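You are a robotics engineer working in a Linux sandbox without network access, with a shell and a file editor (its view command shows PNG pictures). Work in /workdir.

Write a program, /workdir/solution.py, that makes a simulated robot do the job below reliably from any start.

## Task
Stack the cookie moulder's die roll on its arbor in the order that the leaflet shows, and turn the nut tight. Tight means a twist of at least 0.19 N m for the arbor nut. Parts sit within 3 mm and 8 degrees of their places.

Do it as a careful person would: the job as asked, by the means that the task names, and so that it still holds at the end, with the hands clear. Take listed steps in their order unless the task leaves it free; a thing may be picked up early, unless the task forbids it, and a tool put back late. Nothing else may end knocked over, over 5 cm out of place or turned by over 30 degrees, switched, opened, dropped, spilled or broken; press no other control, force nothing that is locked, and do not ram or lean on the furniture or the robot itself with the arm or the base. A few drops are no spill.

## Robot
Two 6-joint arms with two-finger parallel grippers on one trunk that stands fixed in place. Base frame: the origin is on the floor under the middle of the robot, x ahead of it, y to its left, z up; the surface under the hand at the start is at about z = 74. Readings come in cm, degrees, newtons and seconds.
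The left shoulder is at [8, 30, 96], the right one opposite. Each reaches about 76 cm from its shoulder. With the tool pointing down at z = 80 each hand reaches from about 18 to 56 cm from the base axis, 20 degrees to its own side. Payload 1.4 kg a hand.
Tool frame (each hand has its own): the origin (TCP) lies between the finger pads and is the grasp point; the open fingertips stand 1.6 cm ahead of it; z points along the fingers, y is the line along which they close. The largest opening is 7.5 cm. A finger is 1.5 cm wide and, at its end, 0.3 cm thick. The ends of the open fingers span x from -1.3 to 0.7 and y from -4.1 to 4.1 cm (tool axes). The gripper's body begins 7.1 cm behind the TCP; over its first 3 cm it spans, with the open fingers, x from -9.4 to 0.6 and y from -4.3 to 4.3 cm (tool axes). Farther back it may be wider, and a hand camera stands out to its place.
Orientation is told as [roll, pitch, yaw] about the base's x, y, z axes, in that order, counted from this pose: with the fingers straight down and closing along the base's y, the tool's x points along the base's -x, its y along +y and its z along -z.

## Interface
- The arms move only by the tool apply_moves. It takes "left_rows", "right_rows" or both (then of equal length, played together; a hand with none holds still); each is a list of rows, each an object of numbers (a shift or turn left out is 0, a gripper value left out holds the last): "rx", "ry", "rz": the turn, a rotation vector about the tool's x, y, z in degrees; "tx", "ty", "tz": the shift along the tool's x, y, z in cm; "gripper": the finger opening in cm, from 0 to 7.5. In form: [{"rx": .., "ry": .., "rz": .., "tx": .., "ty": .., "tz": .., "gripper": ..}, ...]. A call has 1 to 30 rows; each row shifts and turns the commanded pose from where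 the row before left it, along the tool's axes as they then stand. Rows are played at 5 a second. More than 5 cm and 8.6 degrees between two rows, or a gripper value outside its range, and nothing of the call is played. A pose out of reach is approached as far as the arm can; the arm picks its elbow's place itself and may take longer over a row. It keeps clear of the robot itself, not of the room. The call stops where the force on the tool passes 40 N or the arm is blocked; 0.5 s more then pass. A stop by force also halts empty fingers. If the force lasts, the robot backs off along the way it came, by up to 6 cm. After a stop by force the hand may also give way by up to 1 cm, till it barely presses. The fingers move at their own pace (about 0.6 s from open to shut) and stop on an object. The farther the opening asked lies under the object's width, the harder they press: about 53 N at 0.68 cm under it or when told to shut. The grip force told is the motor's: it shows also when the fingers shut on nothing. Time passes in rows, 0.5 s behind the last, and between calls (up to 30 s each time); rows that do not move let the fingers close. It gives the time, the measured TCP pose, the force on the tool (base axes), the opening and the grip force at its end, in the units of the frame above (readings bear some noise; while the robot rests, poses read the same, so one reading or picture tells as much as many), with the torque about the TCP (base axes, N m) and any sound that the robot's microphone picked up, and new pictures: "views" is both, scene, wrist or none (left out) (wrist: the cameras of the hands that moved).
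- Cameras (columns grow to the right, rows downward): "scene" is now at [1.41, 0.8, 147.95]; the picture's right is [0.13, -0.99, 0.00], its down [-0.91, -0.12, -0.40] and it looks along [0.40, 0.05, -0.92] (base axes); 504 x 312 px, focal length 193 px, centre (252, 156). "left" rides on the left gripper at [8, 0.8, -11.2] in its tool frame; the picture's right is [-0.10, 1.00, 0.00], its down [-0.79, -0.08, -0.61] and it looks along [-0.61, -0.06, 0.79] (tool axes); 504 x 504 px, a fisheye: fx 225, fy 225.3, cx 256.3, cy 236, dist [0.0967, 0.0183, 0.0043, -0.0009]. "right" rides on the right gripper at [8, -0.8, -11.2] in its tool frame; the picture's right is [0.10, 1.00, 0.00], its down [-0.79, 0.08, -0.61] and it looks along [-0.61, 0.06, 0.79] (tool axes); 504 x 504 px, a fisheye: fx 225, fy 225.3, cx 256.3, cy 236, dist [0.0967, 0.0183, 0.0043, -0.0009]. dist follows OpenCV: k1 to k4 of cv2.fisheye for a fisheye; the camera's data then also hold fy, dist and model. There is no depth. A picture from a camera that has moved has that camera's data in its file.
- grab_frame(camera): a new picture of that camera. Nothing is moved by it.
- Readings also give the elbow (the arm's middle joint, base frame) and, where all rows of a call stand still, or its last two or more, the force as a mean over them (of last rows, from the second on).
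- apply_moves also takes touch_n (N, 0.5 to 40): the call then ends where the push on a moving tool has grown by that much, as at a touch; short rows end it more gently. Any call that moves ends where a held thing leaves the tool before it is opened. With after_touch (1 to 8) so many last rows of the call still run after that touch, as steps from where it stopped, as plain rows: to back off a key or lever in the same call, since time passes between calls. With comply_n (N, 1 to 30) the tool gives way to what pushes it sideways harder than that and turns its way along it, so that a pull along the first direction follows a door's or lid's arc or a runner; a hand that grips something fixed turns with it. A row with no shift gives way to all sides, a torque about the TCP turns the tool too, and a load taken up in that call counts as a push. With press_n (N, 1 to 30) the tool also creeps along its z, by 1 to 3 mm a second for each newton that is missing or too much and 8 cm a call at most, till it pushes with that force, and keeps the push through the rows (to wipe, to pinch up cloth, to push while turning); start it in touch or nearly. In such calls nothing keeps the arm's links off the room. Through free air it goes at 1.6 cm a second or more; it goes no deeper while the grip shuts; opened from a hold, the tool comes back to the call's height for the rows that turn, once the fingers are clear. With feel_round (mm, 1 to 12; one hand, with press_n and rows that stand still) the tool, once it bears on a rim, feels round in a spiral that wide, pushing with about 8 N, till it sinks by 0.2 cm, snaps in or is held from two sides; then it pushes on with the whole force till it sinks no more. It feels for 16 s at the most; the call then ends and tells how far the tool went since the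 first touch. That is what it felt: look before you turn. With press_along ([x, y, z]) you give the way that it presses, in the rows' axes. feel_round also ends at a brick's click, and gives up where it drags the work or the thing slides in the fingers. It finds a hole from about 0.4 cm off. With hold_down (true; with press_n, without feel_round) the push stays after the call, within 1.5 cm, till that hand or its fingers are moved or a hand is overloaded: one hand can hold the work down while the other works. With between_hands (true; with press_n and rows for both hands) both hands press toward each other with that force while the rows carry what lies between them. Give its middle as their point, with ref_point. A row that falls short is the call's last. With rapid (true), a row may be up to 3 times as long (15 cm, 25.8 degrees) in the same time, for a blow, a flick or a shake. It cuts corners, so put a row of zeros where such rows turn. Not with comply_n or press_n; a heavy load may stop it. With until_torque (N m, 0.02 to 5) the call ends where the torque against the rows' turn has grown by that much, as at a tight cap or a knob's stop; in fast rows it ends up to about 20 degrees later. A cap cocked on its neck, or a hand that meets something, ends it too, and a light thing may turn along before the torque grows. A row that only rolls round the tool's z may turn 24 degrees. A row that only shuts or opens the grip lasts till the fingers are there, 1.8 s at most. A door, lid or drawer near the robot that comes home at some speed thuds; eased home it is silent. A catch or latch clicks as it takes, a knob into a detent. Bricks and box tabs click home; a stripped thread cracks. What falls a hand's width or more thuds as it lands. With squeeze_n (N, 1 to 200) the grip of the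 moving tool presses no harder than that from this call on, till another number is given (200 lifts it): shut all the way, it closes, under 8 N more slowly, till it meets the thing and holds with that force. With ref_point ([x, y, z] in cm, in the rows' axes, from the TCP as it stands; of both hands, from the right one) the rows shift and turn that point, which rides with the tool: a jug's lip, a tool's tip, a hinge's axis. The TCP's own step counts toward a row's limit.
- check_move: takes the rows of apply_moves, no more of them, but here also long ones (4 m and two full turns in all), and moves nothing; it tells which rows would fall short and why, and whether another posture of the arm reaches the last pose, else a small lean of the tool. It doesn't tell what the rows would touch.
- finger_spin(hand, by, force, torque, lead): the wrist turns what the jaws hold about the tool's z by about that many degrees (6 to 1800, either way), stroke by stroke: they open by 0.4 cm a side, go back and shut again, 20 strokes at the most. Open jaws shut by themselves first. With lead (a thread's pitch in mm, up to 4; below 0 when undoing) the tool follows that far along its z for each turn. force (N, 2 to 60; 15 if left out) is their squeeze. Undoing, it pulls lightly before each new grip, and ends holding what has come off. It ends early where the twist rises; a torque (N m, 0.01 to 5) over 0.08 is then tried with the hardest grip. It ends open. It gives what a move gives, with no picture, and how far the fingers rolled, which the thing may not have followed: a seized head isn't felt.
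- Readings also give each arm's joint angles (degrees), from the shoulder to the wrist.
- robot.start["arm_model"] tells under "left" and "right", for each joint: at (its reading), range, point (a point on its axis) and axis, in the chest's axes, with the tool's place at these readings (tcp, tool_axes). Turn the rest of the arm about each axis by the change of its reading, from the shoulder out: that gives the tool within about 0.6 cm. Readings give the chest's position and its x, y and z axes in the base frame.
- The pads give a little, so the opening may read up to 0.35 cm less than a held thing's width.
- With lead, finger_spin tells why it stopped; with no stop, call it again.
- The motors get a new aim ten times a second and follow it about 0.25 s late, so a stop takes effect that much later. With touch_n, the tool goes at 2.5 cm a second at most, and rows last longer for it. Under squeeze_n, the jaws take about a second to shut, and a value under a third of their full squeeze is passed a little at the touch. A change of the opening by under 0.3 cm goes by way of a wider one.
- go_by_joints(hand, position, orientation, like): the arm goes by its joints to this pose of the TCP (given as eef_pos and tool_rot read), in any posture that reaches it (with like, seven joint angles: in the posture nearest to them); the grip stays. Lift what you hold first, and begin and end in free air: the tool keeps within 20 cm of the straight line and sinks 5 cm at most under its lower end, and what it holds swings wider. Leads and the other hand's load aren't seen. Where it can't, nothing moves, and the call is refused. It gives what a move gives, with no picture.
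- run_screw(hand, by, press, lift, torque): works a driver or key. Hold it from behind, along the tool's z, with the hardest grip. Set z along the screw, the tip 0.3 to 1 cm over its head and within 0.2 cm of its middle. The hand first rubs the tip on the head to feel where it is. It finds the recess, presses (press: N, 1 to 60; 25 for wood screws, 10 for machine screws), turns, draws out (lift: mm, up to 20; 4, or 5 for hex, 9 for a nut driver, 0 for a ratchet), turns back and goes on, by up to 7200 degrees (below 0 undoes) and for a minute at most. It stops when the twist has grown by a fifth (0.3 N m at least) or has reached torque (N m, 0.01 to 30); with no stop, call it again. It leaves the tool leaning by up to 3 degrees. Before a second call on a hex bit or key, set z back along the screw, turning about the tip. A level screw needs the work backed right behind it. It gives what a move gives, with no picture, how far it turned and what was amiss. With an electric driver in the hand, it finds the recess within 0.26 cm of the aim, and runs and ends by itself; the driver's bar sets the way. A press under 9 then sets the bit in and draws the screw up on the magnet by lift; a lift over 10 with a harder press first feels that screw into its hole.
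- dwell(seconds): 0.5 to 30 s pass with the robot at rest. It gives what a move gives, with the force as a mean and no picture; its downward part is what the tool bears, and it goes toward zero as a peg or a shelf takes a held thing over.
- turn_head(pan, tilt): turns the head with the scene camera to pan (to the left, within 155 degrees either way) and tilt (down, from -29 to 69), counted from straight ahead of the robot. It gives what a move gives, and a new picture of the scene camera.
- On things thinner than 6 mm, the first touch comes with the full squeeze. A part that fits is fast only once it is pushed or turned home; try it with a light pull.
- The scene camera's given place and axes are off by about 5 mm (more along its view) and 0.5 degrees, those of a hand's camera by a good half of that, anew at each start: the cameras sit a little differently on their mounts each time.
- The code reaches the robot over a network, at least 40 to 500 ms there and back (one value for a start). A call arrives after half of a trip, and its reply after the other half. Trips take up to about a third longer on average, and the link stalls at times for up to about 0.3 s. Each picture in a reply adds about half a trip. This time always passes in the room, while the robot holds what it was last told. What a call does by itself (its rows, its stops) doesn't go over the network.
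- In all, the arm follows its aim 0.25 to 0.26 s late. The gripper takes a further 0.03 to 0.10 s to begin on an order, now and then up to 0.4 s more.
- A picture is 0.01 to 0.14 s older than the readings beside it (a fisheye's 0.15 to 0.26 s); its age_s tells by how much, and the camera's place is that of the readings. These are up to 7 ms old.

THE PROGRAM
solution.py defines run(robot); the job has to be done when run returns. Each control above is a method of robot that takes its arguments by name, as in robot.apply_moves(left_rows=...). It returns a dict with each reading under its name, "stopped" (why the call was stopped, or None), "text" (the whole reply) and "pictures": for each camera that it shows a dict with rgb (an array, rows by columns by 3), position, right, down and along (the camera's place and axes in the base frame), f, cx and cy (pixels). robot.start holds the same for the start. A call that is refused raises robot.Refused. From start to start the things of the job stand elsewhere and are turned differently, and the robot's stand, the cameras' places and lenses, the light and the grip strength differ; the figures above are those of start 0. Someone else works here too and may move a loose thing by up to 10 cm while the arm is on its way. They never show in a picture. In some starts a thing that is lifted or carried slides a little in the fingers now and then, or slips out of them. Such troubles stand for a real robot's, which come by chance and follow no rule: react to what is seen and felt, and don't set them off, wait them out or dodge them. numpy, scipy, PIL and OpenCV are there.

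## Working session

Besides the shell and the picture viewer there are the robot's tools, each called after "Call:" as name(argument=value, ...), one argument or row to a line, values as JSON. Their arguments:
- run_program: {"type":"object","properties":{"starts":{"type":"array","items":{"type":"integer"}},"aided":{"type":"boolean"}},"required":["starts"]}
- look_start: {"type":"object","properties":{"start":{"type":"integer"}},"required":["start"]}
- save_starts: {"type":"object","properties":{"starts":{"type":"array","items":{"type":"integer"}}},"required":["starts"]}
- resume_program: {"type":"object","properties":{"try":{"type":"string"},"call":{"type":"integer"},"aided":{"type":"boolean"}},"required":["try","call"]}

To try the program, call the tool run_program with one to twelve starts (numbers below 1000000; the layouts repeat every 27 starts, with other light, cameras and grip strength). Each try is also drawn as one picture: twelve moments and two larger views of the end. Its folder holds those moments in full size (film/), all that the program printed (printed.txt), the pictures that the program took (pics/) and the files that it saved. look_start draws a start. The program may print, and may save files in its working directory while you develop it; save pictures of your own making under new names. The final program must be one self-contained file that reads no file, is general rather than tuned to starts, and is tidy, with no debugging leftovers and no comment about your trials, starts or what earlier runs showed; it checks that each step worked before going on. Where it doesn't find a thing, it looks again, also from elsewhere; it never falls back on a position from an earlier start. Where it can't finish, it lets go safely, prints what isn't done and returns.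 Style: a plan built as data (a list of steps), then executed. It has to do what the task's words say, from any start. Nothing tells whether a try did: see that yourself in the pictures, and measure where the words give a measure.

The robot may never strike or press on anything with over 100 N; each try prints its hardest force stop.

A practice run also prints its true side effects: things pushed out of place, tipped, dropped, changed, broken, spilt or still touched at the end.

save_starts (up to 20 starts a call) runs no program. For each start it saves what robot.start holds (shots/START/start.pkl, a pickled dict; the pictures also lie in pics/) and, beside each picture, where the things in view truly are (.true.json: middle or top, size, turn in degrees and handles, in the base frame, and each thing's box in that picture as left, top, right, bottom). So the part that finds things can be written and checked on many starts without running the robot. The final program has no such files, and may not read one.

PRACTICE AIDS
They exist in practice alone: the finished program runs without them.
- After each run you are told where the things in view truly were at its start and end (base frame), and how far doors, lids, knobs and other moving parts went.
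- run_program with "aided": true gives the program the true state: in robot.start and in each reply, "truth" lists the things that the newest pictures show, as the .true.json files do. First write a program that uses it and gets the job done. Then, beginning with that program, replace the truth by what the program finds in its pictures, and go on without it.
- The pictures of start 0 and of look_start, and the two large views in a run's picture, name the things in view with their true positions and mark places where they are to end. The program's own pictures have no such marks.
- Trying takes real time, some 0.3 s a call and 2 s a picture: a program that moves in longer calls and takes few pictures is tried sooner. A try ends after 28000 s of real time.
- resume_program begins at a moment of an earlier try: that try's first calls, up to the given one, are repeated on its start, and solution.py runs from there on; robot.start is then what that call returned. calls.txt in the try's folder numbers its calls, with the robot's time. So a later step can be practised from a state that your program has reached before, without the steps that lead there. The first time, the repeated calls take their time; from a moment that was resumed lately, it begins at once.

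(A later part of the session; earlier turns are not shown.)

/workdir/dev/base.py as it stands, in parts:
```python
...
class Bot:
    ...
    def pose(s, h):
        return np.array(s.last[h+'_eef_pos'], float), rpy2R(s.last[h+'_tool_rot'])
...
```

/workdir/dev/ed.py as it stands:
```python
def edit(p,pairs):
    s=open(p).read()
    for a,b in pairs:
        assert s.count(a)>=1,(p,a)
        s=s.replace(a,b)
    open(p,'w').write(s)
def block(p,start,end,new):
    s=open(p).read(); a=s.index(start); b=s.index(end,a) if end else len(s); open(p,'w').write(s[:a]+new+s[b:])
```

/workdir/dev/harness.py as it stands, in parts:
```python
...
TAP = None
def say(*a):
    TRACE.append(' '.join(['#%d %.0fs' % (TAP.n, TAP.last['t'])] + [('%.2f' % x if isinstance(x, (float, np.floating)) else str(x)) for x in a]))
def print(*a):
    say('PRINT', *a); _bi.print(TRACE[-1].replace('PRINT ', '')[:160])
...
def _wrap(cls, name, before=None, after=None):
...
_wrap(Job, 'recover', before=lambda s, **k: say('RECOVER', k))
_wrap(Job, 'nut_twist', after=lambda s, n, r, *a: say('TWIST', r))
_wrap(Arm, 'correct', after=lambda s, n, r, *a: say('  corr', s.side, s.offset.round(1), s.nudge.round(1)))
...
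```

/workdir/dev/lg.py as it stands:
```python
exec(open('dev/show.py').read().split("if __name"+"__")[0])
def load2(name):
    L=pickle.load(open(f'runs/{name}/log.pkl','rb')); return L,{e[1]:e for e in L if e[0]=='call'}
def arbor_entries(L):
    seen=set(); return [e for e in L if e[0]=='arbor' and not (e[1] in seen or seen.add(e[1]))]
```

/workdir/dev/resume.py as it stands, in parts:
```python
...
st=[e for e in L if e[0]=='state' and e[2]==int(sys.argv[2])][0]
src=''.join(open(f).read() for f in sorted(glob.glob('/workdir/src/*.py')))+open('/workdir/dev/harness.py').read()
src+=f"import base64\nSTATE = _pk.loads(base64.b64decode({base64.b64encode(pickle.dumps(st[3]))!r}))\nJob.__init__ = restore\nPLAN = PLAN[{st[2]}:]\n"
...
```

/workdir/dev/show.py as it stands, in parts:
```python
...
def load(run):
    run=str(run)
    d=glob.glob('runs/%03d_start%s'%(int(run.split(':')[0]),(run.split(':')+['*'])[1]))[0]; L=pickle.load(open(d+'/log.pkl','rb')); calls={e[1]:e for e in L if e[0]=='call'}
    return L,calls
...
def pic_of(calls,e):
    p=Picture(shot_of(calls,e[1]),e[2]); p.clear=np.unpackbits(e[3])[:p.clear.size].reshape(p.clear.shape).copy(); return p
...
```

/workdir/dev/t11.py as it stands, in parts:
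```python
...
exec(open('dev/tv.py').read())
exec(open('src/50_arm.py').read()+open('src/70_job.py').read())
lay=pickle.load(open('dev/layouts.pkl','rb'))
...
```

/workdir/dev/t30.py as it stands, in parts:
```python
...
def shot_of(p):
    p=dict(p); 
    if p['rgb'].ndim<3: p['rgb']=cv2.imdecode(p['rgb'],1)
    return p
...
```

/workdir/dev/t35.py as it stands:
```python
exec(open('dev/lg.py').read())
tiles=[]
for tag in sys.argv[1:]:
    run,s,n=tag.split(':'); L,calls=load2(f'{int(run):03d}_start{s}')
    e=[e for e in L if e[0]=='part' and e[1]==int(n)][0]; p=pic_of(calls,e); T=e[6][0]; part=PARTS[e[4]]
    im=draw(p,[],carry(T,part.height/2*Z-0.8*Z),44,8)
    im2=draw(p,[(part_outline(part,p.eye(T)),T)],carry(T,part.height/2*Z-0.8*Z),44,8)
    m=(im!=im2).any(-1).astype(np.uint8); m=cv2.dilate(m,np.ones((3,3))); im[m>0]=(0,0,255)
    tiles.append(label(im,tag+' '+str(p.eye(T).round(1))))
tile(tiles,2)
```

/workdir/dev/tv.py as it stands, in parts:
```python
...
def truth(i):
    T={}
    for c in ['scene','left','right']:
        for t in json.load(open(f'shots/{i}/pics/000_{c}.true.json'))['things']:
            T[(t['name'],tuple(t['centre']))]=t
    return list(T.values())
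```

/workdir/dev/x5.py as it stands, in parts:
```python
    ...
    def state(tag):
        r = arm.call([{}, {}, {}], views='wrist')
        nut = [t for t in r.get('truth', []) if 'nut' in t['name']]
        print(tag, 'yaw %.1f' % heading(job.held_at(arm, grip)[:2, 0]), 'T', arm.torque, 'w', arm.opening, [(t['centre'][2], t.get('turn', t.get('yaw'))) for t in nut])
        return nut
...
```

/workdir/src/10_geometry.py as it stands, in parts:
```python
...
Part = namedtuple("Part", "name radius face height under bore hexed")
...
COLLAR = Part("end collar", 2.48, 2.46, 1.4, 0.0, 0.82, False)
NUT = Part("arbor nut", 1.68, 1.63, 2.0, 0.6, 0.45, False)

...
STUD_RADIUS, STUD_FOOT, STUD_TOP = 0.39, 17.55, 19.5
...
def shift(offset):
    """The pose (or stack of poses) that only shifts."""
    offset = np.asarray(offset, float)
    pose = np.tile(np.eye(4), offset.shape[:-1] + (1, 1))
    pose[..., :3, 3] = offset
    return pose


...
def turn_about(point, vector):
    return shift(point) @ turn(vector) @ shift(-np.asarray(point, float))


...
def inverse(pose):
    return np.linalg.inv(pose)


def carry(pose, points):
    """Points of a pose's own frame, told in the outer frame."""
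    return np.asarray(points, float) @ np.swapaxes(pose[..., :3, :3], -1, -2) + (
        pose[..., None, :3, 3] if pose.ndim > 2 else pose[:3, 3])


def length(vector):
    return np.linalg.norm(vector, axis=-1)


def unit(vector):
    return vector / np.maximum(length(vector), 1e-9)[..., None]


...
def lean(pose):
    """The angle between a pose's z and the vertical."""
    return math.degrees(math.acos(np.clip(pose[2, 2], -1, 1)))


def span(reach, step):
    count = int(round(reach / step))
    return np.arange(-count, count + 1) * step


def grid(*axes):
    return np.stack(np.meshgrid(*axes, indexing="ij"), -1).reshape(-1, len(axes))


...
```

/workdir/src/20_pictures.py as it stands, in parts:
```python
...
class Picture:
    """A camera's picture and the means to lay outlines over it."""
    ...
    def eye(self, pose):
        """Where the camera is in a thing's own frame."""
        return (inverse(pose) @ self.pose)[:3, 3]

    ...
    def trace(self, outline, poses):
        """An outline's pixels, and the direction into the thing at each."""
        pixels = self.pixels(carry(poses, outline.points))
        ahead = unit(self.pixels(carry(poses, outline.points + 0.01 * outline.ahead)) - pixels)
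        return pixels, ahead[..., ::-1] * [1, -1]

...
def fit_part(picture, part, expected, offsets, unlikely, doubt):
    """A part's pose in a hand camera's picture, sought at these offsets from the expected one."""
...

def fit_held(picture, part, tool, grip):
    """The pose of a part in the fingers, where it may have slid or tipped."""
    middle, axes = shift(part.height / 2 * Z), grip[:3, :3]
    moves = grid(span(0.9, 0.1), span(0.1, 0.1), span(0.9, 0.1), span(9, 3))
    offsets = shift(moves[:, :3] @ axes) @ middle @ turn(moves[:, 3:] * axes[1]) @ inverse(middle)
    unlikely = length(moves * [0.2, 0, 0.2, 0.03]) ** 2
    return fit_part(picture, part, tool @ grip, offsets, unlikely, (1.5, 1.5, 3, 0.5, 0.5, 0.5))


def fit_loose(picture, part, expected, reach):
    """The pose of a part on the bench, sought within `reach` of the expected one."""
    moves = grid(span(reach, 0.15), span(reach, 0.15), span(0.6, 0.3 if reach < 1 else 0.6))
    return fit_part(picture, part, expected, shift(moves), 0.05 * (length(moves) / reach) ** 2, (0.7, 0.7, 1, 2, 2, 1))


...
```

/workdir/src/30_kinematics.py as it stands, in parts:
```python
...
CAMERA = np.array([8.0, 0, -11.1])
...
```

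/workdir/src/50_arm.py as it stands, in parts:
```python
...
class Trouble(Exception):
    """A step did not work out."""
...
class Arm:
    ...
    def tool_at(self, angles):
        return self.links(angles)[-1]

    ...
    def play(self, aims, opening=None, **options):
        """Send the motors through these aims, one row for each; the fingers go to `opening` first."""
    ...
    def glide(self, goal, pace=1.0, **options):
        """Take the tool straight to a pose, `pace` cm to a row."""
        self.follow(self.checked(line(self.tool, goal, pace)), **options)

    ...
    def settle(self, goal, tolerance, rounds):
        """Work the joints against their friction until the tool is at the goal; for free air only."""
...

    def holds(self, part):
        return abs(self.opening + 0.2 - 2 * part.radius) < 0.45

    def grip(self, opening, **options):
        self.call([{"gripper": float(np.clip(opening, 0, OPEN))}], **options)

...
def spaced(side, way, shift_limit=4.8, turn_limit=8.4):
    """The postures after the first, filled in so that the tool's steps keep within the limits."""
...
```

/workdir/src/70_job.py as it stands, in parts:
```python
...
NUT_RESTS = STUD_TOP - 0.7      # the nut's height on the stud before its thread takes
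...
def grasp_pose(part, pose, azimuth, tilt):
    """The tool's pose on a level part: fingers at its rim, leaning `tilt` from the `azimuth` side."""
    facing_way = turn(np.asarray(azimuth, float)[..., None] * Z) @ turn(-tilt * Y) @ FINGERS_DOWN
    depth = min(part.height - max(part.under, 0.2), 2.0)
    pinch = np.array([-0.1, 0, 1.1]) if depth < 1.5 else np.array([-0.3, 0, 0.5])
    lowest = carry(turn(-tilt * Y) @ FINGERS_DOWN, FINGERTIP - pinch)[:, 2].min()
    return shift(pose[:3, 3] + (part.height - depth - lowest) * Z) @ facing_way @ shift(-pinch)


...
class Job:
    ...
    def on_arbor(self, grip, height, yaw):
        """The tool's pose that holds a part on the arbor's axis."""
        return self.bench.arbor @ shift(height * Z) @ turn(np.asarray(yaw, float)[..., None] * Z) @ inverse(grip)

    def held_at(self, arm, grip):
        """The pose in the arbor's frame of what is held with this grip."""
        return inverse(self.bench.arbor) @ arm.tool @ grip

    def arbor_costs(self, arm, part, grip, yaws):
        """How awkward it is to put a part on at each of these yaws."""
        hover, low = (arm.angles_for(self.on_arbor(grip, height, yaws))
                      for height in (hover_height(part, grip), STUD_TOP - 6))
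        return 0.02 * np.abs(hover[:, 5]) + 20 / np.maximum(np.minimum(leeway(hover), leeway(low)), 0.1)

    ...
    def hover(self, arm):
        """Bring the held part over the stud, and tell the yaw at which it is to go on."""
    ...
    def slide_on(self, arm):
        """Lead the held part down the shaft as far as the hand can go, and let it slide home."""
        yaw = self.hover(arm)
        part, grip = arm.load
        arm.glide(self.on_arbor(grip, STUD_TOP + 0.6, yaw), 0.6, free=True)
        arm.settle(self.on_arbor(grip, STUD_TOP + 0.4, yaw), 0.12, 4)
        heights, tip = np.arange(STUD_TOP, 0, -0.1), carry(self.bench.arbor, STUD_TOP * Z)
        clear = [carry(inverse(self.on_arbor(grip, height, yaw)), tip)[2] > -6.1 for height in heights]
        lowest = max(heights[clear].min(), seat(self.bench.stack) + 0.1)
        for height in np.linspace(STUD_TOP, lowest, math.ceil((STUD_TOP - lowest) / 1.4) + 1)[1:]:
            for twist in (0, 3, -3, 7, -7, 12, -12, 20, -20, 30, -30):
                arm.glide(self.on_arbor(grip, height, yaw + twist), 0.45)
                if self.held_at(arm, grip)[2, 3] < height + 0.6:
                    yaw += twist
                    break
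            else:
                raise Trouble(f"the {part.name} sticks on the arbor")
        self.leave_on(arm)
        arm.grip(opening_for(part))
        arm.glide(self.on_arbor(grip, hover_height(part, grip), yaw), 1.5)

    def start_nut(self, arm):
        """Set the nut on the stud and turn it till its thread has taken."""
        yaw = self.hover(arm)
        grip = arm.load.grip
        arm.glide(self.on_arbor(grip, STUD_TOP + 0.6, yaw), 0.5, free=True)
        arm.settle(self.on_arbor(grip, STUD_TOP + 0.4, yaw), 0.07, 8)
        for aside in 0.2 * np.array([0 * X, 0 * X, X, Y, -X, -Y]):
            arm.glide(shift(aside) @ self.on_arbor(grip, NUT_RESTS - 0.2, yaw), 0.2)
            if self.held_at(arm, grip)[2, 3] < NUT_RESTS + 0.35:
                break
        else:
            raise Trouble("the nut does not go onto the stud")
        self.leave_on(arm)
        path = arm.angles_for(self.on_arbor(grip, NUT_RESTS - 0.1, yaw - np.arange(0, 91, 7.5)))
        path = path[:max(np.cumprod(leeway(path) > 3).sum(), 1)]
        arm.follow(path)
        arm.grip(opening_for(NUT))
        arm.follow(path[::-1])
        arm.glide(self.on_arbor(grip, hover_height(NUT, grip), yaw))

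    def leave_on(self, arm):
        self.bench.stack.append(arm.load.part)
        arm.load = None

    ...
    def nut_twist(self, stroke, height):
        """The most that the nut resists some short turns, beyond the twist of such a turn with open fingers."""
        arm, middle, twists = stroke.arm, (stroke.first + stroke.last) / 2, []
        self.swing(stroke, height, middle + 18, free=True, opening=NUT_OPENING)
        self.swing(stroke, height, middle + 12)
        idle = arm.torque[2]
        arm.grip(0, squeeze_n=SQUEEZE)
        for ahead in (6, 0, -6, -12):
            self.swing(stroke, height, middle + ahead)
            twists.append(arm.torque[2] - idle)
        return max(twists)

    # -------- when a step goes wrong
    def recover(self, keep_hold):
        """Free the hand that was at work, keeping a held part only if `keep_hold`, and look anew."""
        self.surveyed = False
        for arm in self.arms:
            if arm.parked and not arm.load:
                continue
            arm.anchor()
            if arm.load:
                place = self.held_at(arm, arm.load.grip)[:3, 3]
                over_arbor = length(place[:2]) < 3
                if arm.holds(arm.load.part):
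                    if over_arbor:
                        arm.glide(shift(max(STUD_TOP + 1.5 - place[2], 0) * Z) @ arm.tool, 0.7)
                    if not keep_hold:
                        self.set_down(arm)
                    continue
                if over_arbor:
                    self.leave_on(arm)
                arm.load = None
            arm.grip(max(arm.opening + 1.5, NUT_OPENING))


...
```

```bash
cd /workdir; python3 - <<'EOF'
exec(open('dev/lg.py').read())
for s in (272,277,284,288):
    L,calls=load2(f'019_start{s}'); n=max(int(l.split()[0][1:]) for l in open(f'runs/019_start{s}/trace.txt') if 'TWIST' in l)
    for e in L:
        if e[0]=='aim' and n<=e[1]<=n+2: print(s,e[1],e[3],'aim-now',(e[4]-e[6]).round(1))
EOF
sed -n '/STEP 6 /,/STEP 7 /p' runs/019_start284/trace.txt | grep -v -E 'corr' | sed -E 's/ [0-9]+s +/ /' | cut -c1-130 | head -90
```

```text
272 304 2 aim-now [-0.2  0.2  0.2  0.8 -1.4 -2.1]
272 305 1 aim-now [-0.2  0.2  0.5  0.2 -1.  -0.5]
272 306 4 aim-now [ 0.3 -1.1 -0.1  0.2  0.6  0.6]
277 347 2 aim-now [ 0.3  0.4 -1.   1.   2.1  2.4]
277 348 1 aim-now [ 0.1  0.3 -0.7  0.6  1.   0.4]
277 349 4 aim-now [-0.2 -0.7 -1.5  1.2 -0.5 -0.6]
284 408 2 aim-now [-0.3  0.8 -0.5  0.3 -1.8 -3.5]
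284 409 1 aim-now [-0.2  0.8 -0.6  0.1 -0.7 -1. ]
284 410 3 aim-now [ 0.2 -0.9 -0.6  0.5  0.5  0.2]
288 368 1 aim-now [-0.   0.4 -0.4  0.1  1.6  2.8]
288 369 1 aim-now [ 0.   0.5 -0.5  0.2  0.7  1. ]
288 370 4 aim-now [-0.4 -0.9 -0.9  0.7 -0.4 -0.2]
#77 STEP 6 put on the part of panel 4
#77 PICK blue die ring [46.99 23.83] left cost 6.10 az 31.44 tilt 40 7.50
#78 grip 7.50 7.51 0.10 F [-1.   0.7 -1.5]
#79 sweep left 3 [43. 21. 82.] err [ 0.35 -0.16  0.03] F [-1.1  0.6  0.9] w 7.51
#80 fit blue die ring 0.93 d [-0.25 -0.28 -0.41] [  0.6   0.2 -14.5]
#81 glide 1 [44.9 22.4 78.1] err [ 0.38 -0.19  0.27] [-0.2 -0.5  0. ] F [-4.4  0.2  2.8] w 7.51
#82 fit blue die ring 0.89 d [ 0.06 -0.09  0.06] [-0.   0.  -0.7]
#83 glide 1 [46.3 23.2 76.3] err [ 0.19 -0.12  0.13] [-0.1 -0.5 -0. ] F [-3.3  0.9  2.8] w 7.51
#84 settle 1 [46.3 23.2 76.2] err [-0.13 -0.   -0.04] [-0.   0.3 -0.1] F [ 0.3 -0.4  0.4] w 7.51
#85 grip 0.00 5.51 38.60 F [-0.7 -0.1  2.5]
#86 glide 1 [43.4 21.6 81.5] err [-0.16 -0.04 -0.35] [-0.   0.7 -0.2] F [ 3.3 -1.9 -1.9] w 5.44
#88 sweep left 3 [51.   8.  98.9] err [-0.02 -0.04  0.18] F [-6.4  2.7 -2.2] w 5.44
#89 fit blue die ring 0.63 d [-0.56 -0.09  0.95] [ 0.2 -0.  16.9]
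#89 fit arbor False 0.64 tip d [-0.22 -0.27  0.09] [-0.1 -0.3 -0.1]
#90 sweep left 3 [51.7  8.1 96.8] err [-0.02  0.09 -0.67] F [ 5.3 -1.5  1. ] w 5.44
#91 fit blue die ring 0.44 d [-0.05  0.25  1.13] [ 1.3 -0.6  8.1]
#92 sweep left 3 [54.8  9.8 97.7] err [-0.02  0.04  0.26] F [-0.4 -0.1  1.1] w 5.44
#93 fit blue die ring 0.81 d [0.54 0.27 1.  ] [ 5.7  0.3 -3. ]
#93 fit arbor False 0.74 tip d [ 0.13  0.22 -0.01] [-0.4 -0.  -0. ]
#94 sweep left 3 [54.4  9.5 95.7] err [ 0.25 -0.17  0.05] F [ 5.7 -1.7  0.6] w 5.44
#95 fit blue die ring 0.48 d [-0.11 -0.02 -1.31] [ 3.2 -0.5  2.8]
#96 sweep left 3 [48.2  6.1 95.3] err [-0.05  0.13 -0.67] F [ 3.8 -1.8  1.7] w 5.44
#97 fit blue die ring 0.57 d [ 0.22 -0.14 -0.63] [ 0.5 -2.5  0.1]
#97 fit arbor False 0.59 tip d [ 0.01 -0.23 -0.09] [-0.  -0.2  0.2]
#98 sweep left 2 [48.   6.2 97. ] err [-0.12  0.06 -0.01] F [-5.   1.2 -2.4] w 5.44
#99 fit blue die ring 0.83 d [ 0.53  0.12 -0.17] [4.5 0.  3. ]
#99 fit arbor False 0.74 tip d [-0.05  0.25  0.06] [-0.1 -0.2 -0. ]
#100 sweep left 3 [47.4  6.4 96.8] err [-0.03  0.1  -0.24] F [ 1.7 -0.2  1.1] w 5.44
#101 fit blue die ring 0.83 d [-0.07 -0.2  -0.93] [ 4.   0.  -5.9]
#101 fit arbor False 0.74 tip d [ 0.34 -0.37 -0.2 ] [ 0.1  0.1 -0. ]
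#101 PRINT put on the part of panel 4: the blue die ring cannot be lined up with the stud
#101 RECOVER {'keep_hold': True}
#102 STEP 6 put on the part of panel 4
#103 sweep left 3 [50.7  8.3 97.8] err [ 0.15 -0.02  0.42] F [ 2.  -1.   2.2] w 5.44
#104 fit blue die ring 0.65 d [-0.09 -0.09 -0.73] [2.6 1.  5.1]
#104 fit arbor False 0.46 tip d [ 0.1  -0.26 -0.23] [-0.   0.2  0. ]
#104 fit arbor True 0.37 tip d [-2.1  -1.75  5.18] [-2.6  0.4  0.2]
#105 sweep left 3 [53.7 10.3 97.3] err [ 0.04  0.07 -0.12] F [-3.9  0.   0.5] w 5.44
#106 fit blue die ring 0.63 d [-0.4  -0.45 -0.64] [ 1.5  2.6 -8. ]
#106 fit arbor False 0.51 tip d [-0.07 -0.15  0.01] [ 0. -0. -0.]
#106 fit arbor True 0.31 tip d [-1.62 -4.32  3.4 ] [ 0.5  0.6 -5.8]
#107 sweep left 3 [47.7  7.2 98.8] err [-0.19  0.19 -0.41] F [0.9 0.6 1.3] w 5.44
#108 fit blue die ring 0.68 d [-0.19  0.13 -0.08] [-0.2  0.5  8. ]
#108 fit arbor False 0.79 tip d [-0.19 -0.07 -0.12] [-0.  -0.2 -0. ]
#109 glide 1 [51.   9.  97.7] err [-2.01 -1.05 -0.21] [-2.   4.5 -2.1] F [-9.  -0.7 -0.7] w 5.44
#113 settle 4 [51.   9.  97.5] err [-1.57 -0.9  -0.09] [-1.7  3.5 -2.2] F [-15.4  -3.5   3.2] w 5.44
#114 glide 1 [51.   9.  95.8] err [-1.98 -1.28  0.51] [-2.6  4.1 -3.3] F [-4.5 -2.3  4.2] w 5.44
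#115 glide 1 [51.   9.  94.5] err [-2.01 -1.49  1.07] [-3.6  3.8 -4. ] F [-5.4 -0.1  6.8] w 5.44
#116 glide 1 [50.9  8.9 94.5] err [-1.95 -1.56  1.09] [-4.3  3.1 -4.3] F [-0.8 -2.2  4.1] w 5.44
#117 glide 1 [51.1  9.  94.5] err [-2.07 -1.47  1.09] [-3.5  4.  -3. ] F [-10.3  -0.1   3. ] w 5.44
#118 glide 1 [50.8  8.9 94.5] err [-1.45 -2.15  0.79] [-3.4  1.3 -5. ] F [-2.7 -3.4  0.8] w 5.44
#119 glide 1 [51.2  9.  94.5] err [-1.83 -1.94  0.76] [-3.4  3.  -3.7] F [-10.4  -3.1  -0.6] w 5.44
#120 glide 1 [50.7  8.8 94.5] err [-1.04 -2.42  0.6 ] [-3.4  0.2 -5.4] F [ 1.8 -5.   1.3] w 5.44
#121 glide 1 [51.3  9.  94.5] err [-1.84 -2.01  0.62] [-3.3  2.9 -3.7] F [-11.   -4.6  -1.1] w 5.44
#122 glide 1 [50.6  8.7 94.5] err [-0.59 -2.64  0.54] [-3.2 -0.8 -5. ] F [ 5.9 -6.7 -0.6] w 5.44
#123 glide 1 [51.5  9.  94.5] err [-1.86 -2.07  0.54] [-3.3  3.6 -2.8] F [-14.   -4.1  -1.5] w 5.44
#125 glide 2 [50.4  8.5 94.5] err [-0.29 -2.59  0.66] [-3.2 -1.5 -5.1] F [ 2.  -7.1 -0.7] w 5.44
#127 glide 2 [51.8  9.  94.5] err [-2.02 -1.92  0.75] [-2.5  5.  -1.6] F [-14.9  -3.8  -2.8] w 5.44
#127 PRINT put on the part of panel 4: the blue die ring sticks on the arbor
#127 RECOVER {'keep_hold': False}
#128 SET DOWN
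#129 sweep left 4 [47.4 24.1 82.1] err [-0.13  0.22 -0.49] F [ 0.9 -0.5  1.1] w 5.44
#130 glide 1 [47.5 23.9 77.3] err [ 0.32 -0.5   1.47] [-2. -1.  0.] F [-2.7  0.7  6.5] w 5.44
#131 grip 7.50 7.51 0.00 F [ 1.   1.3 -0.1]
#132 glide 1 [47.5 23.9 82.6] err [0.28 0.12 0.02] [ 0.1 -0.5  0. ] F [ 5.6  3.6 -1.8] w 7.51
#132 STEP 6 put on the part of panel 4
#134 sweep left 2 [ 25.9  45.5 103.9] err [0.05 0.03 0.13] F [1.9 1.5 2.4] w 7.51
#135 SURVEY space 1.09 [32.4  1.4] white 1.08 [41.8 15.2] end c 0.98 [42.4  3.3] blue  0.92 [48.3 22.6] green 0.91 [57.  19.5] spa
#136 sweep left 2 [49.6  8.5 98.7] err [-0.06  0.06  0.15] F [-6.   3.5 -2.5] w 7.51
#137 fit arbor False 0.73 tip d [-0.25  0.28  0.5 ] [ 0.5  0.7 -0.3]
#137 SURVEY space 1.13 [45.9 -8.4] space 1.09 [32.4  1.4] white 1.08 [41.8 15.2] end c 1.07 [42.4  3.3] blue  0.92 [48.3 22.6] gre
#138 sweep left 2 [55.1 19.1 98.4] err [ 0.06 -0.04 -0.07] F [-8.9  0.6 -3.7] w 7.51
#139 fit arbor False 0.82 tip d [-0.09  0.13 -0.08] [-0.1 -0.2  0.4]
#139 SURVEY space 1.13 [45.9 -8.4] space 1.09 [32.4  1.4] white 1.08 [41.8 15.2] end c 1.07 [42.4  3.3] green 0.94 [57.  19.5] blu
#139 PICK blue die ring [48.34 22.6 ] left cost 5.71 az 20.08 tilt 35 7.50
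#140 grip 7.50 7.51 0.10 F [-4.5  0.7 -1.5]
#142 sweep left 2 [44.  20.9 82.2] err [-0.02 -0.12 -0.12] F [ 3.2 -1.4 -1.1] w 7.51
#143 fit blue die ring 0.97 d [ 0.12 -0.4  -0.43] [ 0.8  0.4 -8.5]
#144 glide 1 [46.6 21.5 78.3] err [ 0.04 -0.    0.05] [-0.4  0.  -0.1] F [-5.2  0.4  2.2] w 7.51
#145 fit blue die ring 0.96 d [0.03 0.17 0.09] [0.1 0.3 2.7]
#146 glide 1 [48.  22.2 76.4] err [ 0.03 -0.02  0.09] [-0.1 -0.3 -0.2] F [-3.5  0.8  1.7] w 7.51
#147 settle 1 [48.  22.2 76.3] err [0.   0.01 0.08] [-0.1  0.1 -0.2] F [-2.8  1.4  1. ] w 7.51
#148 grip 0.00 5.48 38.10 F [-2.9  0.5  1.6]
#149 glide 1 [45.3 21.2 82. ] err [-0.31 -0.03 -0.41] [0.4 0.7 0. ] F [ 3.  -0.7 -3.3] w 5.48
#150 sweep left 3 [50.7  7.6 98.8] err [-0.26 -0.01 -0.43] F [-8.1  5.1 -3.9] w 5.44
#151 fit blue die ring 0.95 d [ 0.08 -0.03 -0.49] [-0.9 -1.6 -1.5]
#151 fit arbor False 0.67 tip d [ 0.37  0.09 -0.04] [ 1.   0.6 -0.2]
#152 sweep left 3 [50.9  7.6 99.6] err [-0.01  0.03 -0.42] F [-2.4  1.3 -1.1] w 5.44
#153 fit blue die ring 0.89 d [-0.01 -0.    0.01] [-0.3  0.1 -0.5]
#153 fit arbor False 0.68 tip d [-0.01  0.03 -0.01] [-0.  -0.   0.1]
```

```bash
cd /workdir; sed -i 's/part.height\/2\*Z-0.8\*Z),44,8)/part.height\/2*Z-0.8*Z),H,SC)/g; s/^tiles=\[\]/tiles=[]; import os; H=int(os.environ.get("H",44)); SC=352\/\/H/' dev/t35.py; H=88 python3 dev/t35.py 19:284:89 19:284:93 19:284:108 19:284:151
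```

```text
(no output)
```

View /workdir/v/a.png

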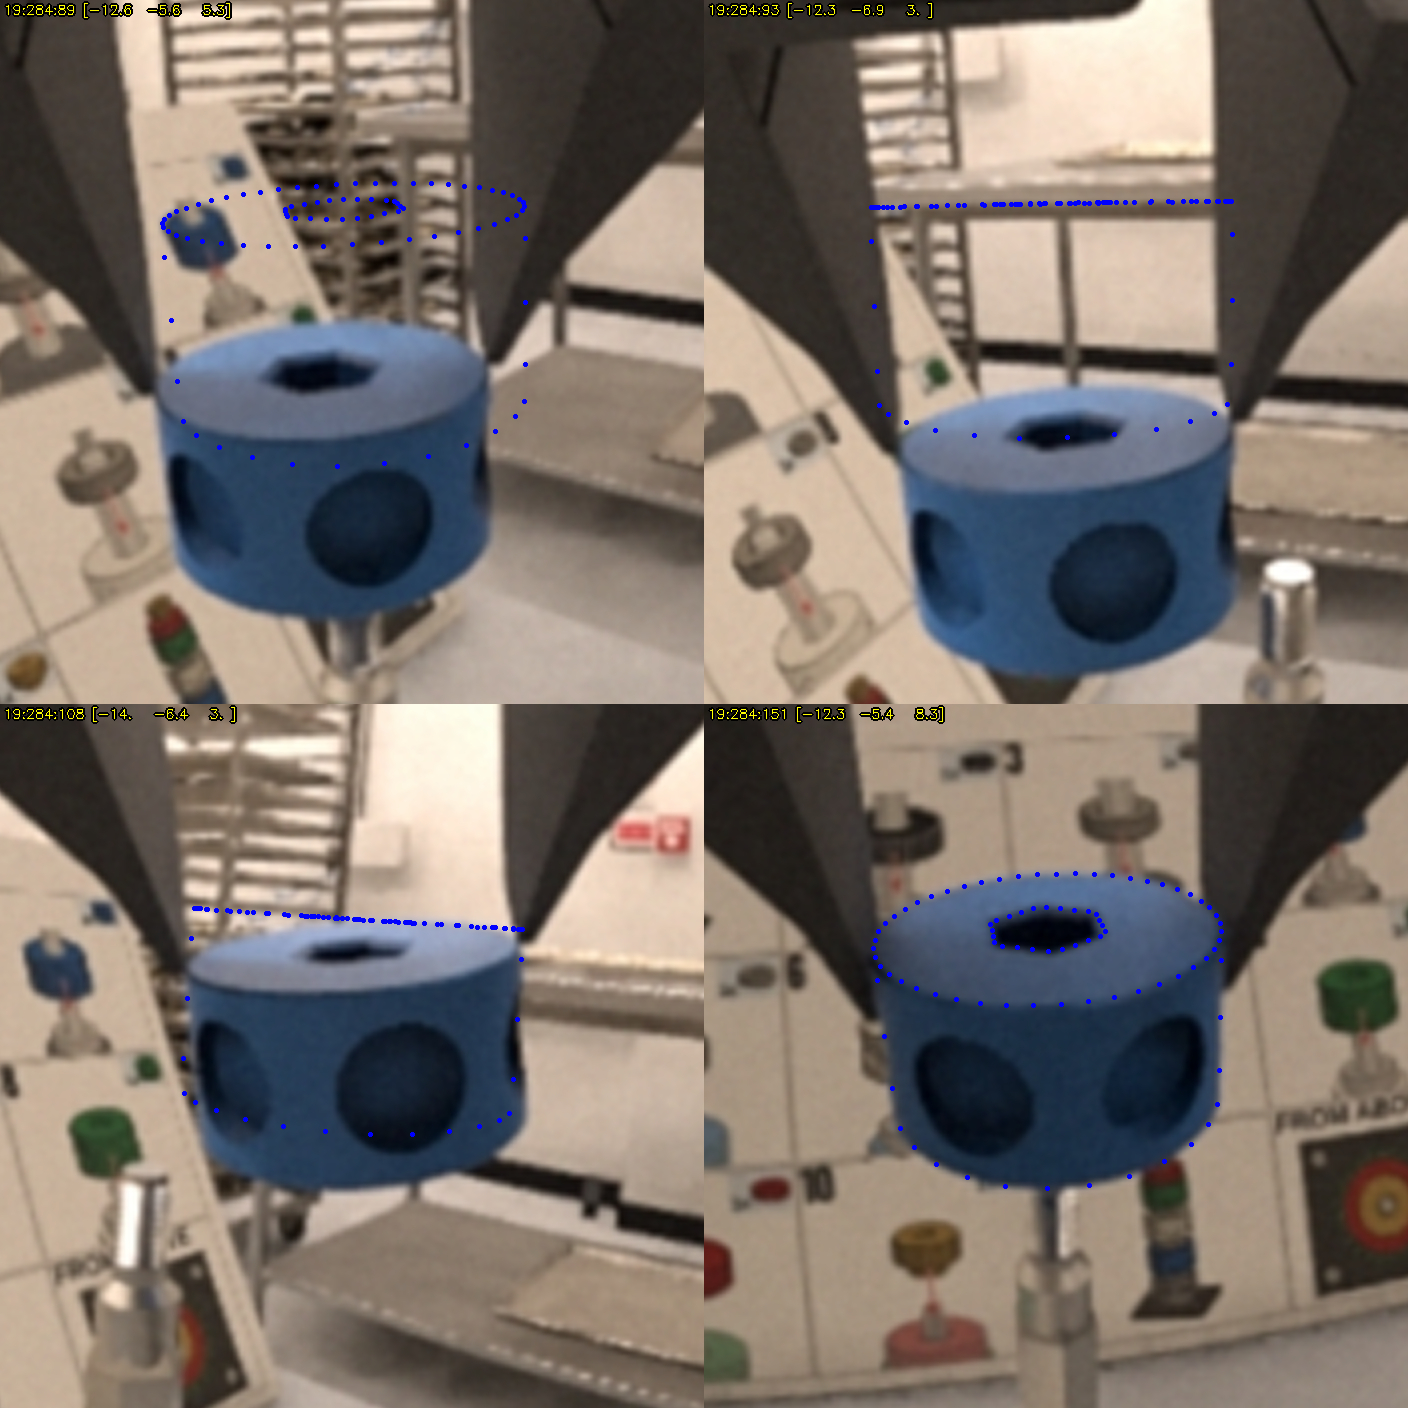

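```bash
cd /workdir; cp -r src src_run019; python3 - <<'EOF'
exec(open('dev/ed.py').read())
edit('src/10_geometry.py',[('NUT = Part("arbor nut", 1.68, 1.63, 2.0, 0.6, 0.45, False)','NUT = Part("arbor nut", 1.68, 1.615, 2.0, 0.75, 0.485, False)')])
edit('src/70_job.py',[("depth = min(part.height - max(part.under, 0.2), 2.0)","depth = min(part.height - max(part.under - 0.15, 0.2), 2.0)")])
block('src/20_pictures.py','def fit_held(','def fit_loose(','''def fit_held(picture, part, tool, grip):
    """The pose of a part in the fingers, where it may have slid down or tipped."""
    across = grip[1, :3]
    moves = grid(span(0.9, 0.3), span(0.1, 0.1), np.arange(0.6, -min(part.height, 2.2), -0.1), span(9, 3))
    offsets = shift(moves[:, :3] @ [np.cross(across, Z), across, Z]) @ turn_about(part.height / 2 * Z,
                                                                                 moves[:, 3:] * across)
    unlikely = length(moves * [0.2, 0, 0.12, 0.03]) ** 2
    return fit_part(picture, part, tool @ grip, offsets, unlikely, (1.5, 1.5, 3, 0.5, 0.5, 1))


''')
EOF
cat > dev/t39.py <<'EOF'
exec(open('dev/lg.py').read())
import os
from multiprocessing import Pool
def one(name):
    L,calls=load2(name); state=[e for e in L if e[0]=='state'][-1][3]; out=[]; last=None
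    for e in L:
        if e[0]!='part' or np.allclose(e[5],state['arbor']): continue
        p=pic_of(calls,e); part=PARTS[e[4]]; side=next(iter(calls[e[1]][4]['pictures']))
        if e[5][2,3]<80:
            if part is NUT:
                f=fit_loose(p,part,e[6][0],0.6); last=(inverse(e[6][0])@f.pose)
            else: last=np.eye(4)
            continue
        if last is None: continue
        X0=e[5]@last; last=None
        tool=p.pose@inverse(inverse(rd(calls[e[1]][4],side))@Picture(shot_of(calls,e[1])).pose)
        f=fit_held(p,part,tool,inverse(tool)@X0); eye=p.eye(X0); d=(inverse(X0)@f.pose)[:3,3]; o=(inverse(X0)@e[6][0])[:3,3]
        out.append((name[-9:],e[1],part.name,e[6][1],f.found,o[:2]@unit(eye[:2]),o[2],d[:2]@unit(eye[:2]),d[2],lean(inverse(X0)@f.pose),math.degrees(math.atan2(eye[2]-part.height,length(eye[:2])))))
    return out
if __name__=='__main__':
    cv2.setNumThreads(1)
    with Pool(2) as P: R=sum(P.map(one,[n for n in sorted(os.listdir('runs')) if n[:3] in (sys.argv[1:] or ('014','016','019'))]),[])
    for k in PARTS:
        A=np.array([r[3:] for r in R if r[2]==k]); print(k,len(A),'found min',np.sort(A[:,1])[:3].round(2),'old toward %.2f sd %.2f | new toward %.2f sd %.2f, z %.2f sd %.2f'%(np.median(A[:,2]),A[:,2].std(),np.median(A[:,4]),A[:,4].std(),np.median(A[:,5]),A[:,5].std()))
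    for r in R:
        if abs(r[7])>0.3 or abs(r[8])>0.4 or r[4]<0.62 or r[9]>2: print(*r[:3],'found %.2f>%.2f old %.2f %.2f new %.2f %.2f tip %.1f elev %.0f'%r[3:])
EOF
time python3 dev/t39.py
```

```text
drive gear 24 found min [0.74 0.75 0.77] old toward 0.03 sd 0.14 | new toward 0.02 sd 0.14, z -0.02 sd 0.07
spacer 73 found min [0.6  0.63 0.67] old toward -0.03 sd 0.26 | new toward -0.04 sd 0.25, z 0.05 sd 0.14
blue die ring 25 found min [0.81 0.81 0.82] old toward 0.04 sd 0.10 | new toward 0.03 sd 0.11, z 0.08 sd 0.41
white die ring 24 found min [0.69 0.71 0.75] old toward 0.06 sd 0.16 | new toward 0.09 sd 0.16, z 0.06 sd 0.10
green die ring 24 found min [0.73 0.79 0.8 ] old toward 0.03 sd 0.12 | new toward 0.02 sd 0.12, z 0.08 sd 0.10
end collar 24 found min [0.72 0.82 0.82] old toward -0.04 sd 0.17 | new toward -0.03 sd 0.17, z -0.00 sd 0.16
arbor nut 27 found min [0.86 0.87 0.87] old toward 0.07 sd 0.17 | new toward -0.04 sd 0.16, z 0.11 sd 0.11
4_start16 288 end collar found 0.85>0.89 old 0.19 -0.47 new 0.24 -0.45 tip 2.4 elev 19
4_start24 252 end collar found 0.72>0.72 old -0.07 -0.54 new -0.06 -0.53 tip 0.4 elev 35
14_start5 198 spacer found 0.65>0.60 old -0.82 -0.23 new -0.75 -0.21 tip 0.9 elev 17
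_start112 38 drive gear found 0.85>0.85 old 0.31 -0.15 new 0.32 -0.15 tip 0.4 elev 24
_start119 111 spacer found 0.86>0.85 old -0.70 -0.03 new -0.72 -0.04 tip 1.3 elev 17
_start121 110 spacer found 0.89>0.89 old 0.40 -0.02 new 0.41 -0.01 tip 1.2 elev 37
_start121 232 arbor nut found 0.84>0.98 old 0.00 -0.26 new 0.41 -0.00 tip 0.3 elev 34
_start125 151 spacer found 0.89>0.89 old -0.67 -0.30 new -0.68 -0.31 tip 0.6 elev 26
_start128 229 end collar found 0.78>0.87 old -0.33 -0.17 new -0.30 -0.15 tip 1.0 elev 35
_start128 247 arbor nut found 0.83>0.93 old 0.07 -0.27 new 0.34 -0.09 tip 0.4 elev 34
_start129 130 spacer found 0.83>0.81 old -0.40 0.53 new -0.38 0.53 tip 0.4 elev 23
_start272 167 spacer found 0.76>0.75 old -0.80 -0.26 new -0.82 -0.27 tip 0.7 elev 15
_start277 58 spacer found 0.79>0.79 old -0.61 -0.24 new -0.65 -0.26 tip 0.7 elev 26
_start278 139 white die ring found 0.78>0.77 old 0.44 -0.12 new 0.45 -0.12 tip 1.7 elev 22
_start278 232 end collar found 0.96>0.96 old -0.31 0.09 new -0.32 0.08 tip 1.6 elev 22
_start280 175 spacer found 0.71>0.75 old -0.29 0.09 new -0.33 0.08 tip 0.9 elev 16
_start280 201 green die ring found 0.82>0.87 old 0.34 -0.13 new 0.34 -0.13 tip 0.5 elev 22
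_start282 167 spacer found 0.89>0.87 old 0.37 -0.22 new 0.32 -0.24 tip 0.6 elev 21
_start284 89 blue die ring found 0.63>0.85 old 0.32 0.95 new -0.30 -1.89 tip 0.6 elev 13
_start284 151 blue die ring found 0.95>0.94 old -0.09 -0.49 new -0.08 -0.48 tip 1.9 elev 18
_start284 236 spacer found 0.82>0.84 old -0.38 0.28 new -0.37 0.29 tip 0.7 elev 22
_start284 287 end collar found 0.96>0.96 old -0.38 0.10 new -0.38 0.10 tip 0.7 elev 21
_start288 49 spacer found 0.85>0.83 old -0.59 -0.16 new -0.62 -0.18 tip 0.5 elev 21
_start288 114 spacer found 0.67>0.67 old 0.25 -0.04 new 0.24 -0.05 tip 2.4 elev 30
_start288 171 spacer found 0.70>0.73 old -0.41 -0.12 new -0.42 -0.13 tip 0.5 elev 26
_start289 56 spacer found 0.77>0.75 old 0.33 -0.13 new 0.31 -0.14 tip 1.1 elev 26
_start292 47 spacer found 0.86>0.86 old -0.51 -0.19 new -0.53 -0.20 tip 1.2 elev 26
real	0m30.182s
user	0m49.001s
sys	0m6.812s
```

```bash
cd /workdir; python3 - <<'EOF'
exec(open('dev/lg.py').read())
for s,a,b in ((288,241,251),(289,305,314),(292,231,240)):
    L,calls=load2(f'019_start{s}'); A=[e for e in L if e[0]=='aim' and a<=e[1]<=b]; ref=A[-3][6]
    print(s,ref.round())
    for e in A: print(e[1],'aim-now',(e[4]-e[6]).round(2),'moved',(e[6]-e[5]).round(2),'tool',(tool_at('right',e[6])[:3,3]-tool_at('right',ref)[:3,3]).round(2))
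EOF
```

```text
288 [32. 30. 73. 48. 90. -2.]
241 aim-now [ 0.14 -1.21  0.47 -0.89  0.26 -0.29] moved [ 0.28 -0.26  4.46 -4.94  0.96 -0.  ] tool [-0.17 -0.25 -0.47]
242 aim-now [ 0.05 -0.85 -0.28 -0.02 -0.38 -0.3 ] moved [ 0.09 -0.37  1.21 -1.33 -0.22  0.  ] tool [-0.2  -0.1  -0.69]
243 aim-now [-0.01  0.81 -1.05  0.37  0.35 -0.16] moved [-0.25  0.05 -0.3   0.44  0.14 -0.14] tool [-0.11 -0.35 -0.62]
244 aim-now [ 0.02  0.55 -0.49  0.05  0.04 -0.21] moved [ 0.24  0.34 -1.07  0.32  0.3   0.05] tool [ 0.08 -0.09 -0.32]
245 aim-now [ 0.09 -1.    0.4  -0.35 -0.47 -0.1 ] moved [-0.14 -0.11 -0.11  0.03 -0.27 -0.11] tool [ 0.13 -0.11 -0.17]
246 aim-now [-0.   -1.03  0.08 -0.12 -0.53  0.34] moved [ 0.13 -0.12  1.   -0.57 -0.03  0.29] tool [-0.09 -0.08 -0.57]
247 aim-now [-0.07 -1.07 -0.8   0.4  -0.57  0.29] moved [ 0.07  0.01 -0.01  0.2   0.04  0.05] tool [-0.18 -0.08 -0.6 ]
248 aim-now [ 0.06 -1.26 -0.05 -0.17 -0.52  0.24] moved [-0.06  0.07 -1.13  0.57 -0.2   0.05] tool [ 0.    0.05 -0.08]
249 aim-now [ 0.06 -1.2   0.8  -0.62  0.36  0.09] moved [-0.04 -0.17  0.1  -0.04  0.08  0.14] tool [0. 0. 0.]
250 aim-now [-0.06  1.1   1.39  0.07  0.17 -0.49] moved [ 0.12 -0.29  2.78 -4.    0.21 -0.22] tool [ 0.4   0.28 -0.81]
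251 aim-now [-0.14  1.13  1.36  0.95 -0.45 -0.48] moved [-0.12 -0.02  0.03 -0.   -0.21 -0.01] tool [ 0.41  0.24 -0.81]
289 [31. 31. 73. 48. 89. -1.]
305 aim-now [-0.23 -0.85  0.12 -0.55 -0.31  0.3 ] moved [-0.36 -0.15  5.35 -5.89 -0.25  0.14] tool [-0.26 -0.07  0.02]
306 aim-now [-0.22 -0.8   0.04 -0.05 -0.29  0.14] moved [-0.01 -0.06  0.21 -0.96 -0.03  0.18] tool [-0.01  0.1   0.07]
307 aim-now [-0.27 -0.82 -0.92  0.92  0.26 -0.53] moved [-0.09  0.02 -0.04  0.01  0.26 -0.25] tool [ 0.09 -0.04  0.07]
308 aim-now [-0.03 -0.89 -0.98  1.13 -0.31 -0.47] moved [ 0.23  0.06 -0.11  0.06 -0.23 -0.06] tool [-0.03  0.19  0.08]
309 aim-now [-0.29 -0.99 -0.96  0.99 -0.42 -0.3 ] moved [-0.18  0.01 -0.07  0.26  0.12 -0.16] tool [ 0.01 -0.02  0.08]
310 aim-now [-0.16 -0.81 -0.76  0.05 -0.14  0.34] moved [-0.12 -0.36 -0.2  -0.24 -0.29  0.25] tool [0.16 0.07 0.52]
311 aim-now [0.01 0.8  0.53 0.36 0.33 0.3 ] moved [0.07 0.2  0.26 0.74 0.16 0.04] tool [-0.19 -0.13  0.11]
312 aim-now [ 0.06  0.59 -0.92 -0.09  0.39  0.23] moved [-0.02  0.27 -0.08 -0.49 -0.07  0.08] tool [0. 0. 0.]
313 aim-now [-0.02 -0.9   0.14 -0.03  0.39  0.3 ] moved [ 0.22 -0.12  0.43 -0.21  0.06 -0.07] tool [-0.16  0.09 -0.12]
314 aim-now [-0.14 -0.74  1.34 -1.58  0.6  -0.58] moved [-0.22 -0.11  1.58 -1.47 -0.11 -0.01] tool [-0.13 -0.07 -0.74]
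292 [32. 30. 74. 46. 88. -2.]
231 aim-now [-0.19 -0.6  -0.46  0.1  -0.15 -0.04] moved [-0.23 -0.38  4.75 -5.56 -0.36 -0.35] tool [-0.4  -0.22 -0.22]
232 aim-now [ 0.01  0.97 -1.07 -0.03  0.29  0.31] moved [-0.2   0.05  0.16 -0.32  0.04  0.44] tool [-0.27 -0.31 -0.31]
233 aim-now [ 0.13  0.8  -1.1   0.1   0.17  0.06] moved [ 0.18  0.29 -0.57 -0.14  0.12  0.25] tool [-0.1  -0.05 -0.2 ]
234 aim-now [ 0.17 -0.82 -1.    0.69  0.15 -0.12] moved [-0.22 -0.12 -0.1   0.04 -0.46 -0.62] tool [-0.03 -0.12 -0.05]
235 aim-now [ 0.12 -0.48 -0.63  1.1   0.3   0.36] moved [ 0.18 -0.39  1.12 -0.35  0.35  0.23] tool [-0.33 -0.23 -0.34]
236 aim-now [ 0.24  0.92 -1.07  0.96  0.48  0.28] moved [-0.12  0.22 -1.07  0.56 -0.17  0.08] tool [-0.13 -0.16  0.03]
237 aim-now [ 0.08  0.75 -0.87  0.12  0.37  0.23] moved [ 0.15  0.3  -0.21 -0.3   0.12  0.05] tool [-0.01  0.03 -0.05]
238 aim-now [ 0.17 -0.54 -0.5   1.19  0.4   0.27] moved [-0.04 -0.12  0.1  -0.08 -0.02 -0.03] tool [0. 0. 0.]
239 aim-now [ 0.17 -0.71 -0.17  1.25  0.47  0.27] moved [-0.01  0.12 -0.19  0.17  0.   -0.01] tool [ 0.01  0.   -0.01]
240 aim-now [0.12 0.1  0.88 0.05 0.36 0.01] moved [ 0.03 -0.95  2.51 -2.87  0.07  0.23] tool [ 0.11  0.09 -0.29]
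```

```bash
cd /workdir; python3 - <<'EOF'
exec(open('dev/ed.py').read())
block('src/20_pictures.py','def fit_held(','def fit_loose(','''def fit_held(picture, part, tool, grip):
    """The pose of a part in the fingers, where it may have slid down or tipped."""
    across = grip[1, :3]
    moves = grid(span(0.9, 0.3), span(0.1, 0.1), np.arange(0.6, -min(part.height, 2.2), -0.1), span(9, 3))
    slides = shift(moves[:, :3] @ [np.cross(across, Z), across, Z])
    tips = turn_about(part.height / 2 * Z, moves[:, 3:] * across)
    unlikely = length(moves * [0.2, 0, 0.12, 0.03]) ** 2
    return fit_part(picture, part, tool @ grip, slides @ tips, unlikely, (1.5, 1.5, 3, 0.5, 0.5, 1))


''')
edit('src/70_job.py',[
('''    def arbor_costs(''','''    def astride(self, arm, grip):
        """How far off the arbor's axis, and how high on it, is what is held with this grip."""
        x, y, z = self.held_at(arm, grip)[:3, 3]
        return math.hypot(x, y), z

    def arbor_costs('''),
('''                if self.held_at(arm, grip)[2, 3] < height + 0.6:
                    yaw += twist
''','''                off_axis, reached = self.astride(arm, grip)
                if off_axis > 1.3:
                    raise Trouble(f"the {part.name} is pushed aside")
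                if reached < height + 0.6:
                    yaw += twist
'''),
('''                place = self.held_at(arm, arm.load.grip)[:3, 3]
                over_arbor = length(place[:2]) < 3
''','''                off_axis, height = self.astride(arm, arm.load.grip)
                over_arbor = off_axis < 4
'''),
("max(STUD_TOP + 1.5 - place[2], 0)","max(STUD_TOP + 1.5 - height, 0)"),
('''            twists.append(arm.torque[2] - idle)
''','''            twists.append(arm.torque[2] - idle)
        arm.ease()
'''),
])
block('src/70_job.py','    def start_nut(','        self.leave_on(arm)\n        path','''    def find_stud(self, arm, yaw):
        """Lower the nut till it drops onto the stud, and tell its grip then.

        The camera is least sure of the nut's distance, so further tries go nearer and farther.
        """
        toward_camera = unit(carry(inverse(arm.load.grip), CAMERA) * [1, 1, 0])
        for nearer in (0, 0.2, -0.2, 0, 0.4, -0.4):
            grip = arm.load.grip @ shift(nearer * toward_camera)
            arm.glide(self.on_arbor(grip, STUD_TOP + 0.6, yaw), 0.5, free=True)
            arm.settle(self.on_arbor(grip, STUD_TOP + 0.4, yaw), 0.1, 6)
            arm.glide(self.on_arbor(grip, NUT_RESTS - 0.2, yaw), 0.2)
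            off_axis, height = self.astride(arm, arm.load.grip)
            if off_axis < 0.7 and height < NUT_RESTS + 0.35:
                return grip
            arm.glide(shift((STUD_TOP + 1 - height) * Z) @ arm.tool, 0.5)
        raise Trouble("the nut does not go onto the stud")

    def start_nut(self, arm):
        """Set the nut on the stud and turn it till its thread has taken."""
        yaw = self.hover(arm)
        grip = self.find_stud(arm, yaw)
''')
edit('src/50_arm.py',[('''    def holds(self, part):''','''    def ease(self):
        """Stop pressing on what the hand touches."""
        self.play(spaced(self.side, [self.aim, self.angles]))

    def holds(self, part):''')])
edit('dev/harness.py',[("_wrap(Job, 'nut_twist'","""def _hovered(s, n, r, arm):
    part, grip = arm.load; mine = s.held_at(arm, grip)[:3, 3]; eye = unit((inverse(s.bench.arbor) @ arm.tool @ arm.mount)[:3, 3] * [1, 1, 0] - mine * [1, 1, 0])
    if TAP.truth:
        things = TAP.truth['things'] if isinstance(TAP.truth, dict) else TAP.truth
        up = [t for t in things if t['name'] == part.name and t['centre'][2] > 93.5]
        if up: say('TRUE', part.name, up[0]['centre'], 'mine', s.bench.arbor[:3, :3] @ mine + [0, 0, 74 + part.height / 2], 'eye', s.bench.arbor[:3, :3] @ eye)
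_wrap(Job, 'hover', after=_hovered)
_wrap(Job, 'nut_twist'""")])
EOF
sed -n '/def recover/,/^# ----/p' src/70_job.py
```

```text
    def recover(self, keep_hold):
        """Free the hand that was at work, keeping a held part only if `keep_hold`, and look anew."""
        self.surveyed = False
        for arm in self.arms:
            if arm.parked and not arm.load:
                continue
            arm.anchor()
            if arm.load:
                off_axis, height = self.astride(arm, arm.load.grip)
                over_arbor = off_axis < 4
                if arm.holds(arm.load.part):
                    if over_arbor:
                        arm.glide(shift(max(STUD_TOP + 1.5 - height, 0) * Z) @ arm.tool, 0.7)
                    if not keep_hold:
                        self.set_down(arm)
                    continue
                if over_arbor:
                    self.leave_on(arm)
                arm.load = None
            arm.grip(max(arm.opening + 1.5, NUT_OPENING))


# ---------------------------------------------------------------- the plan
```

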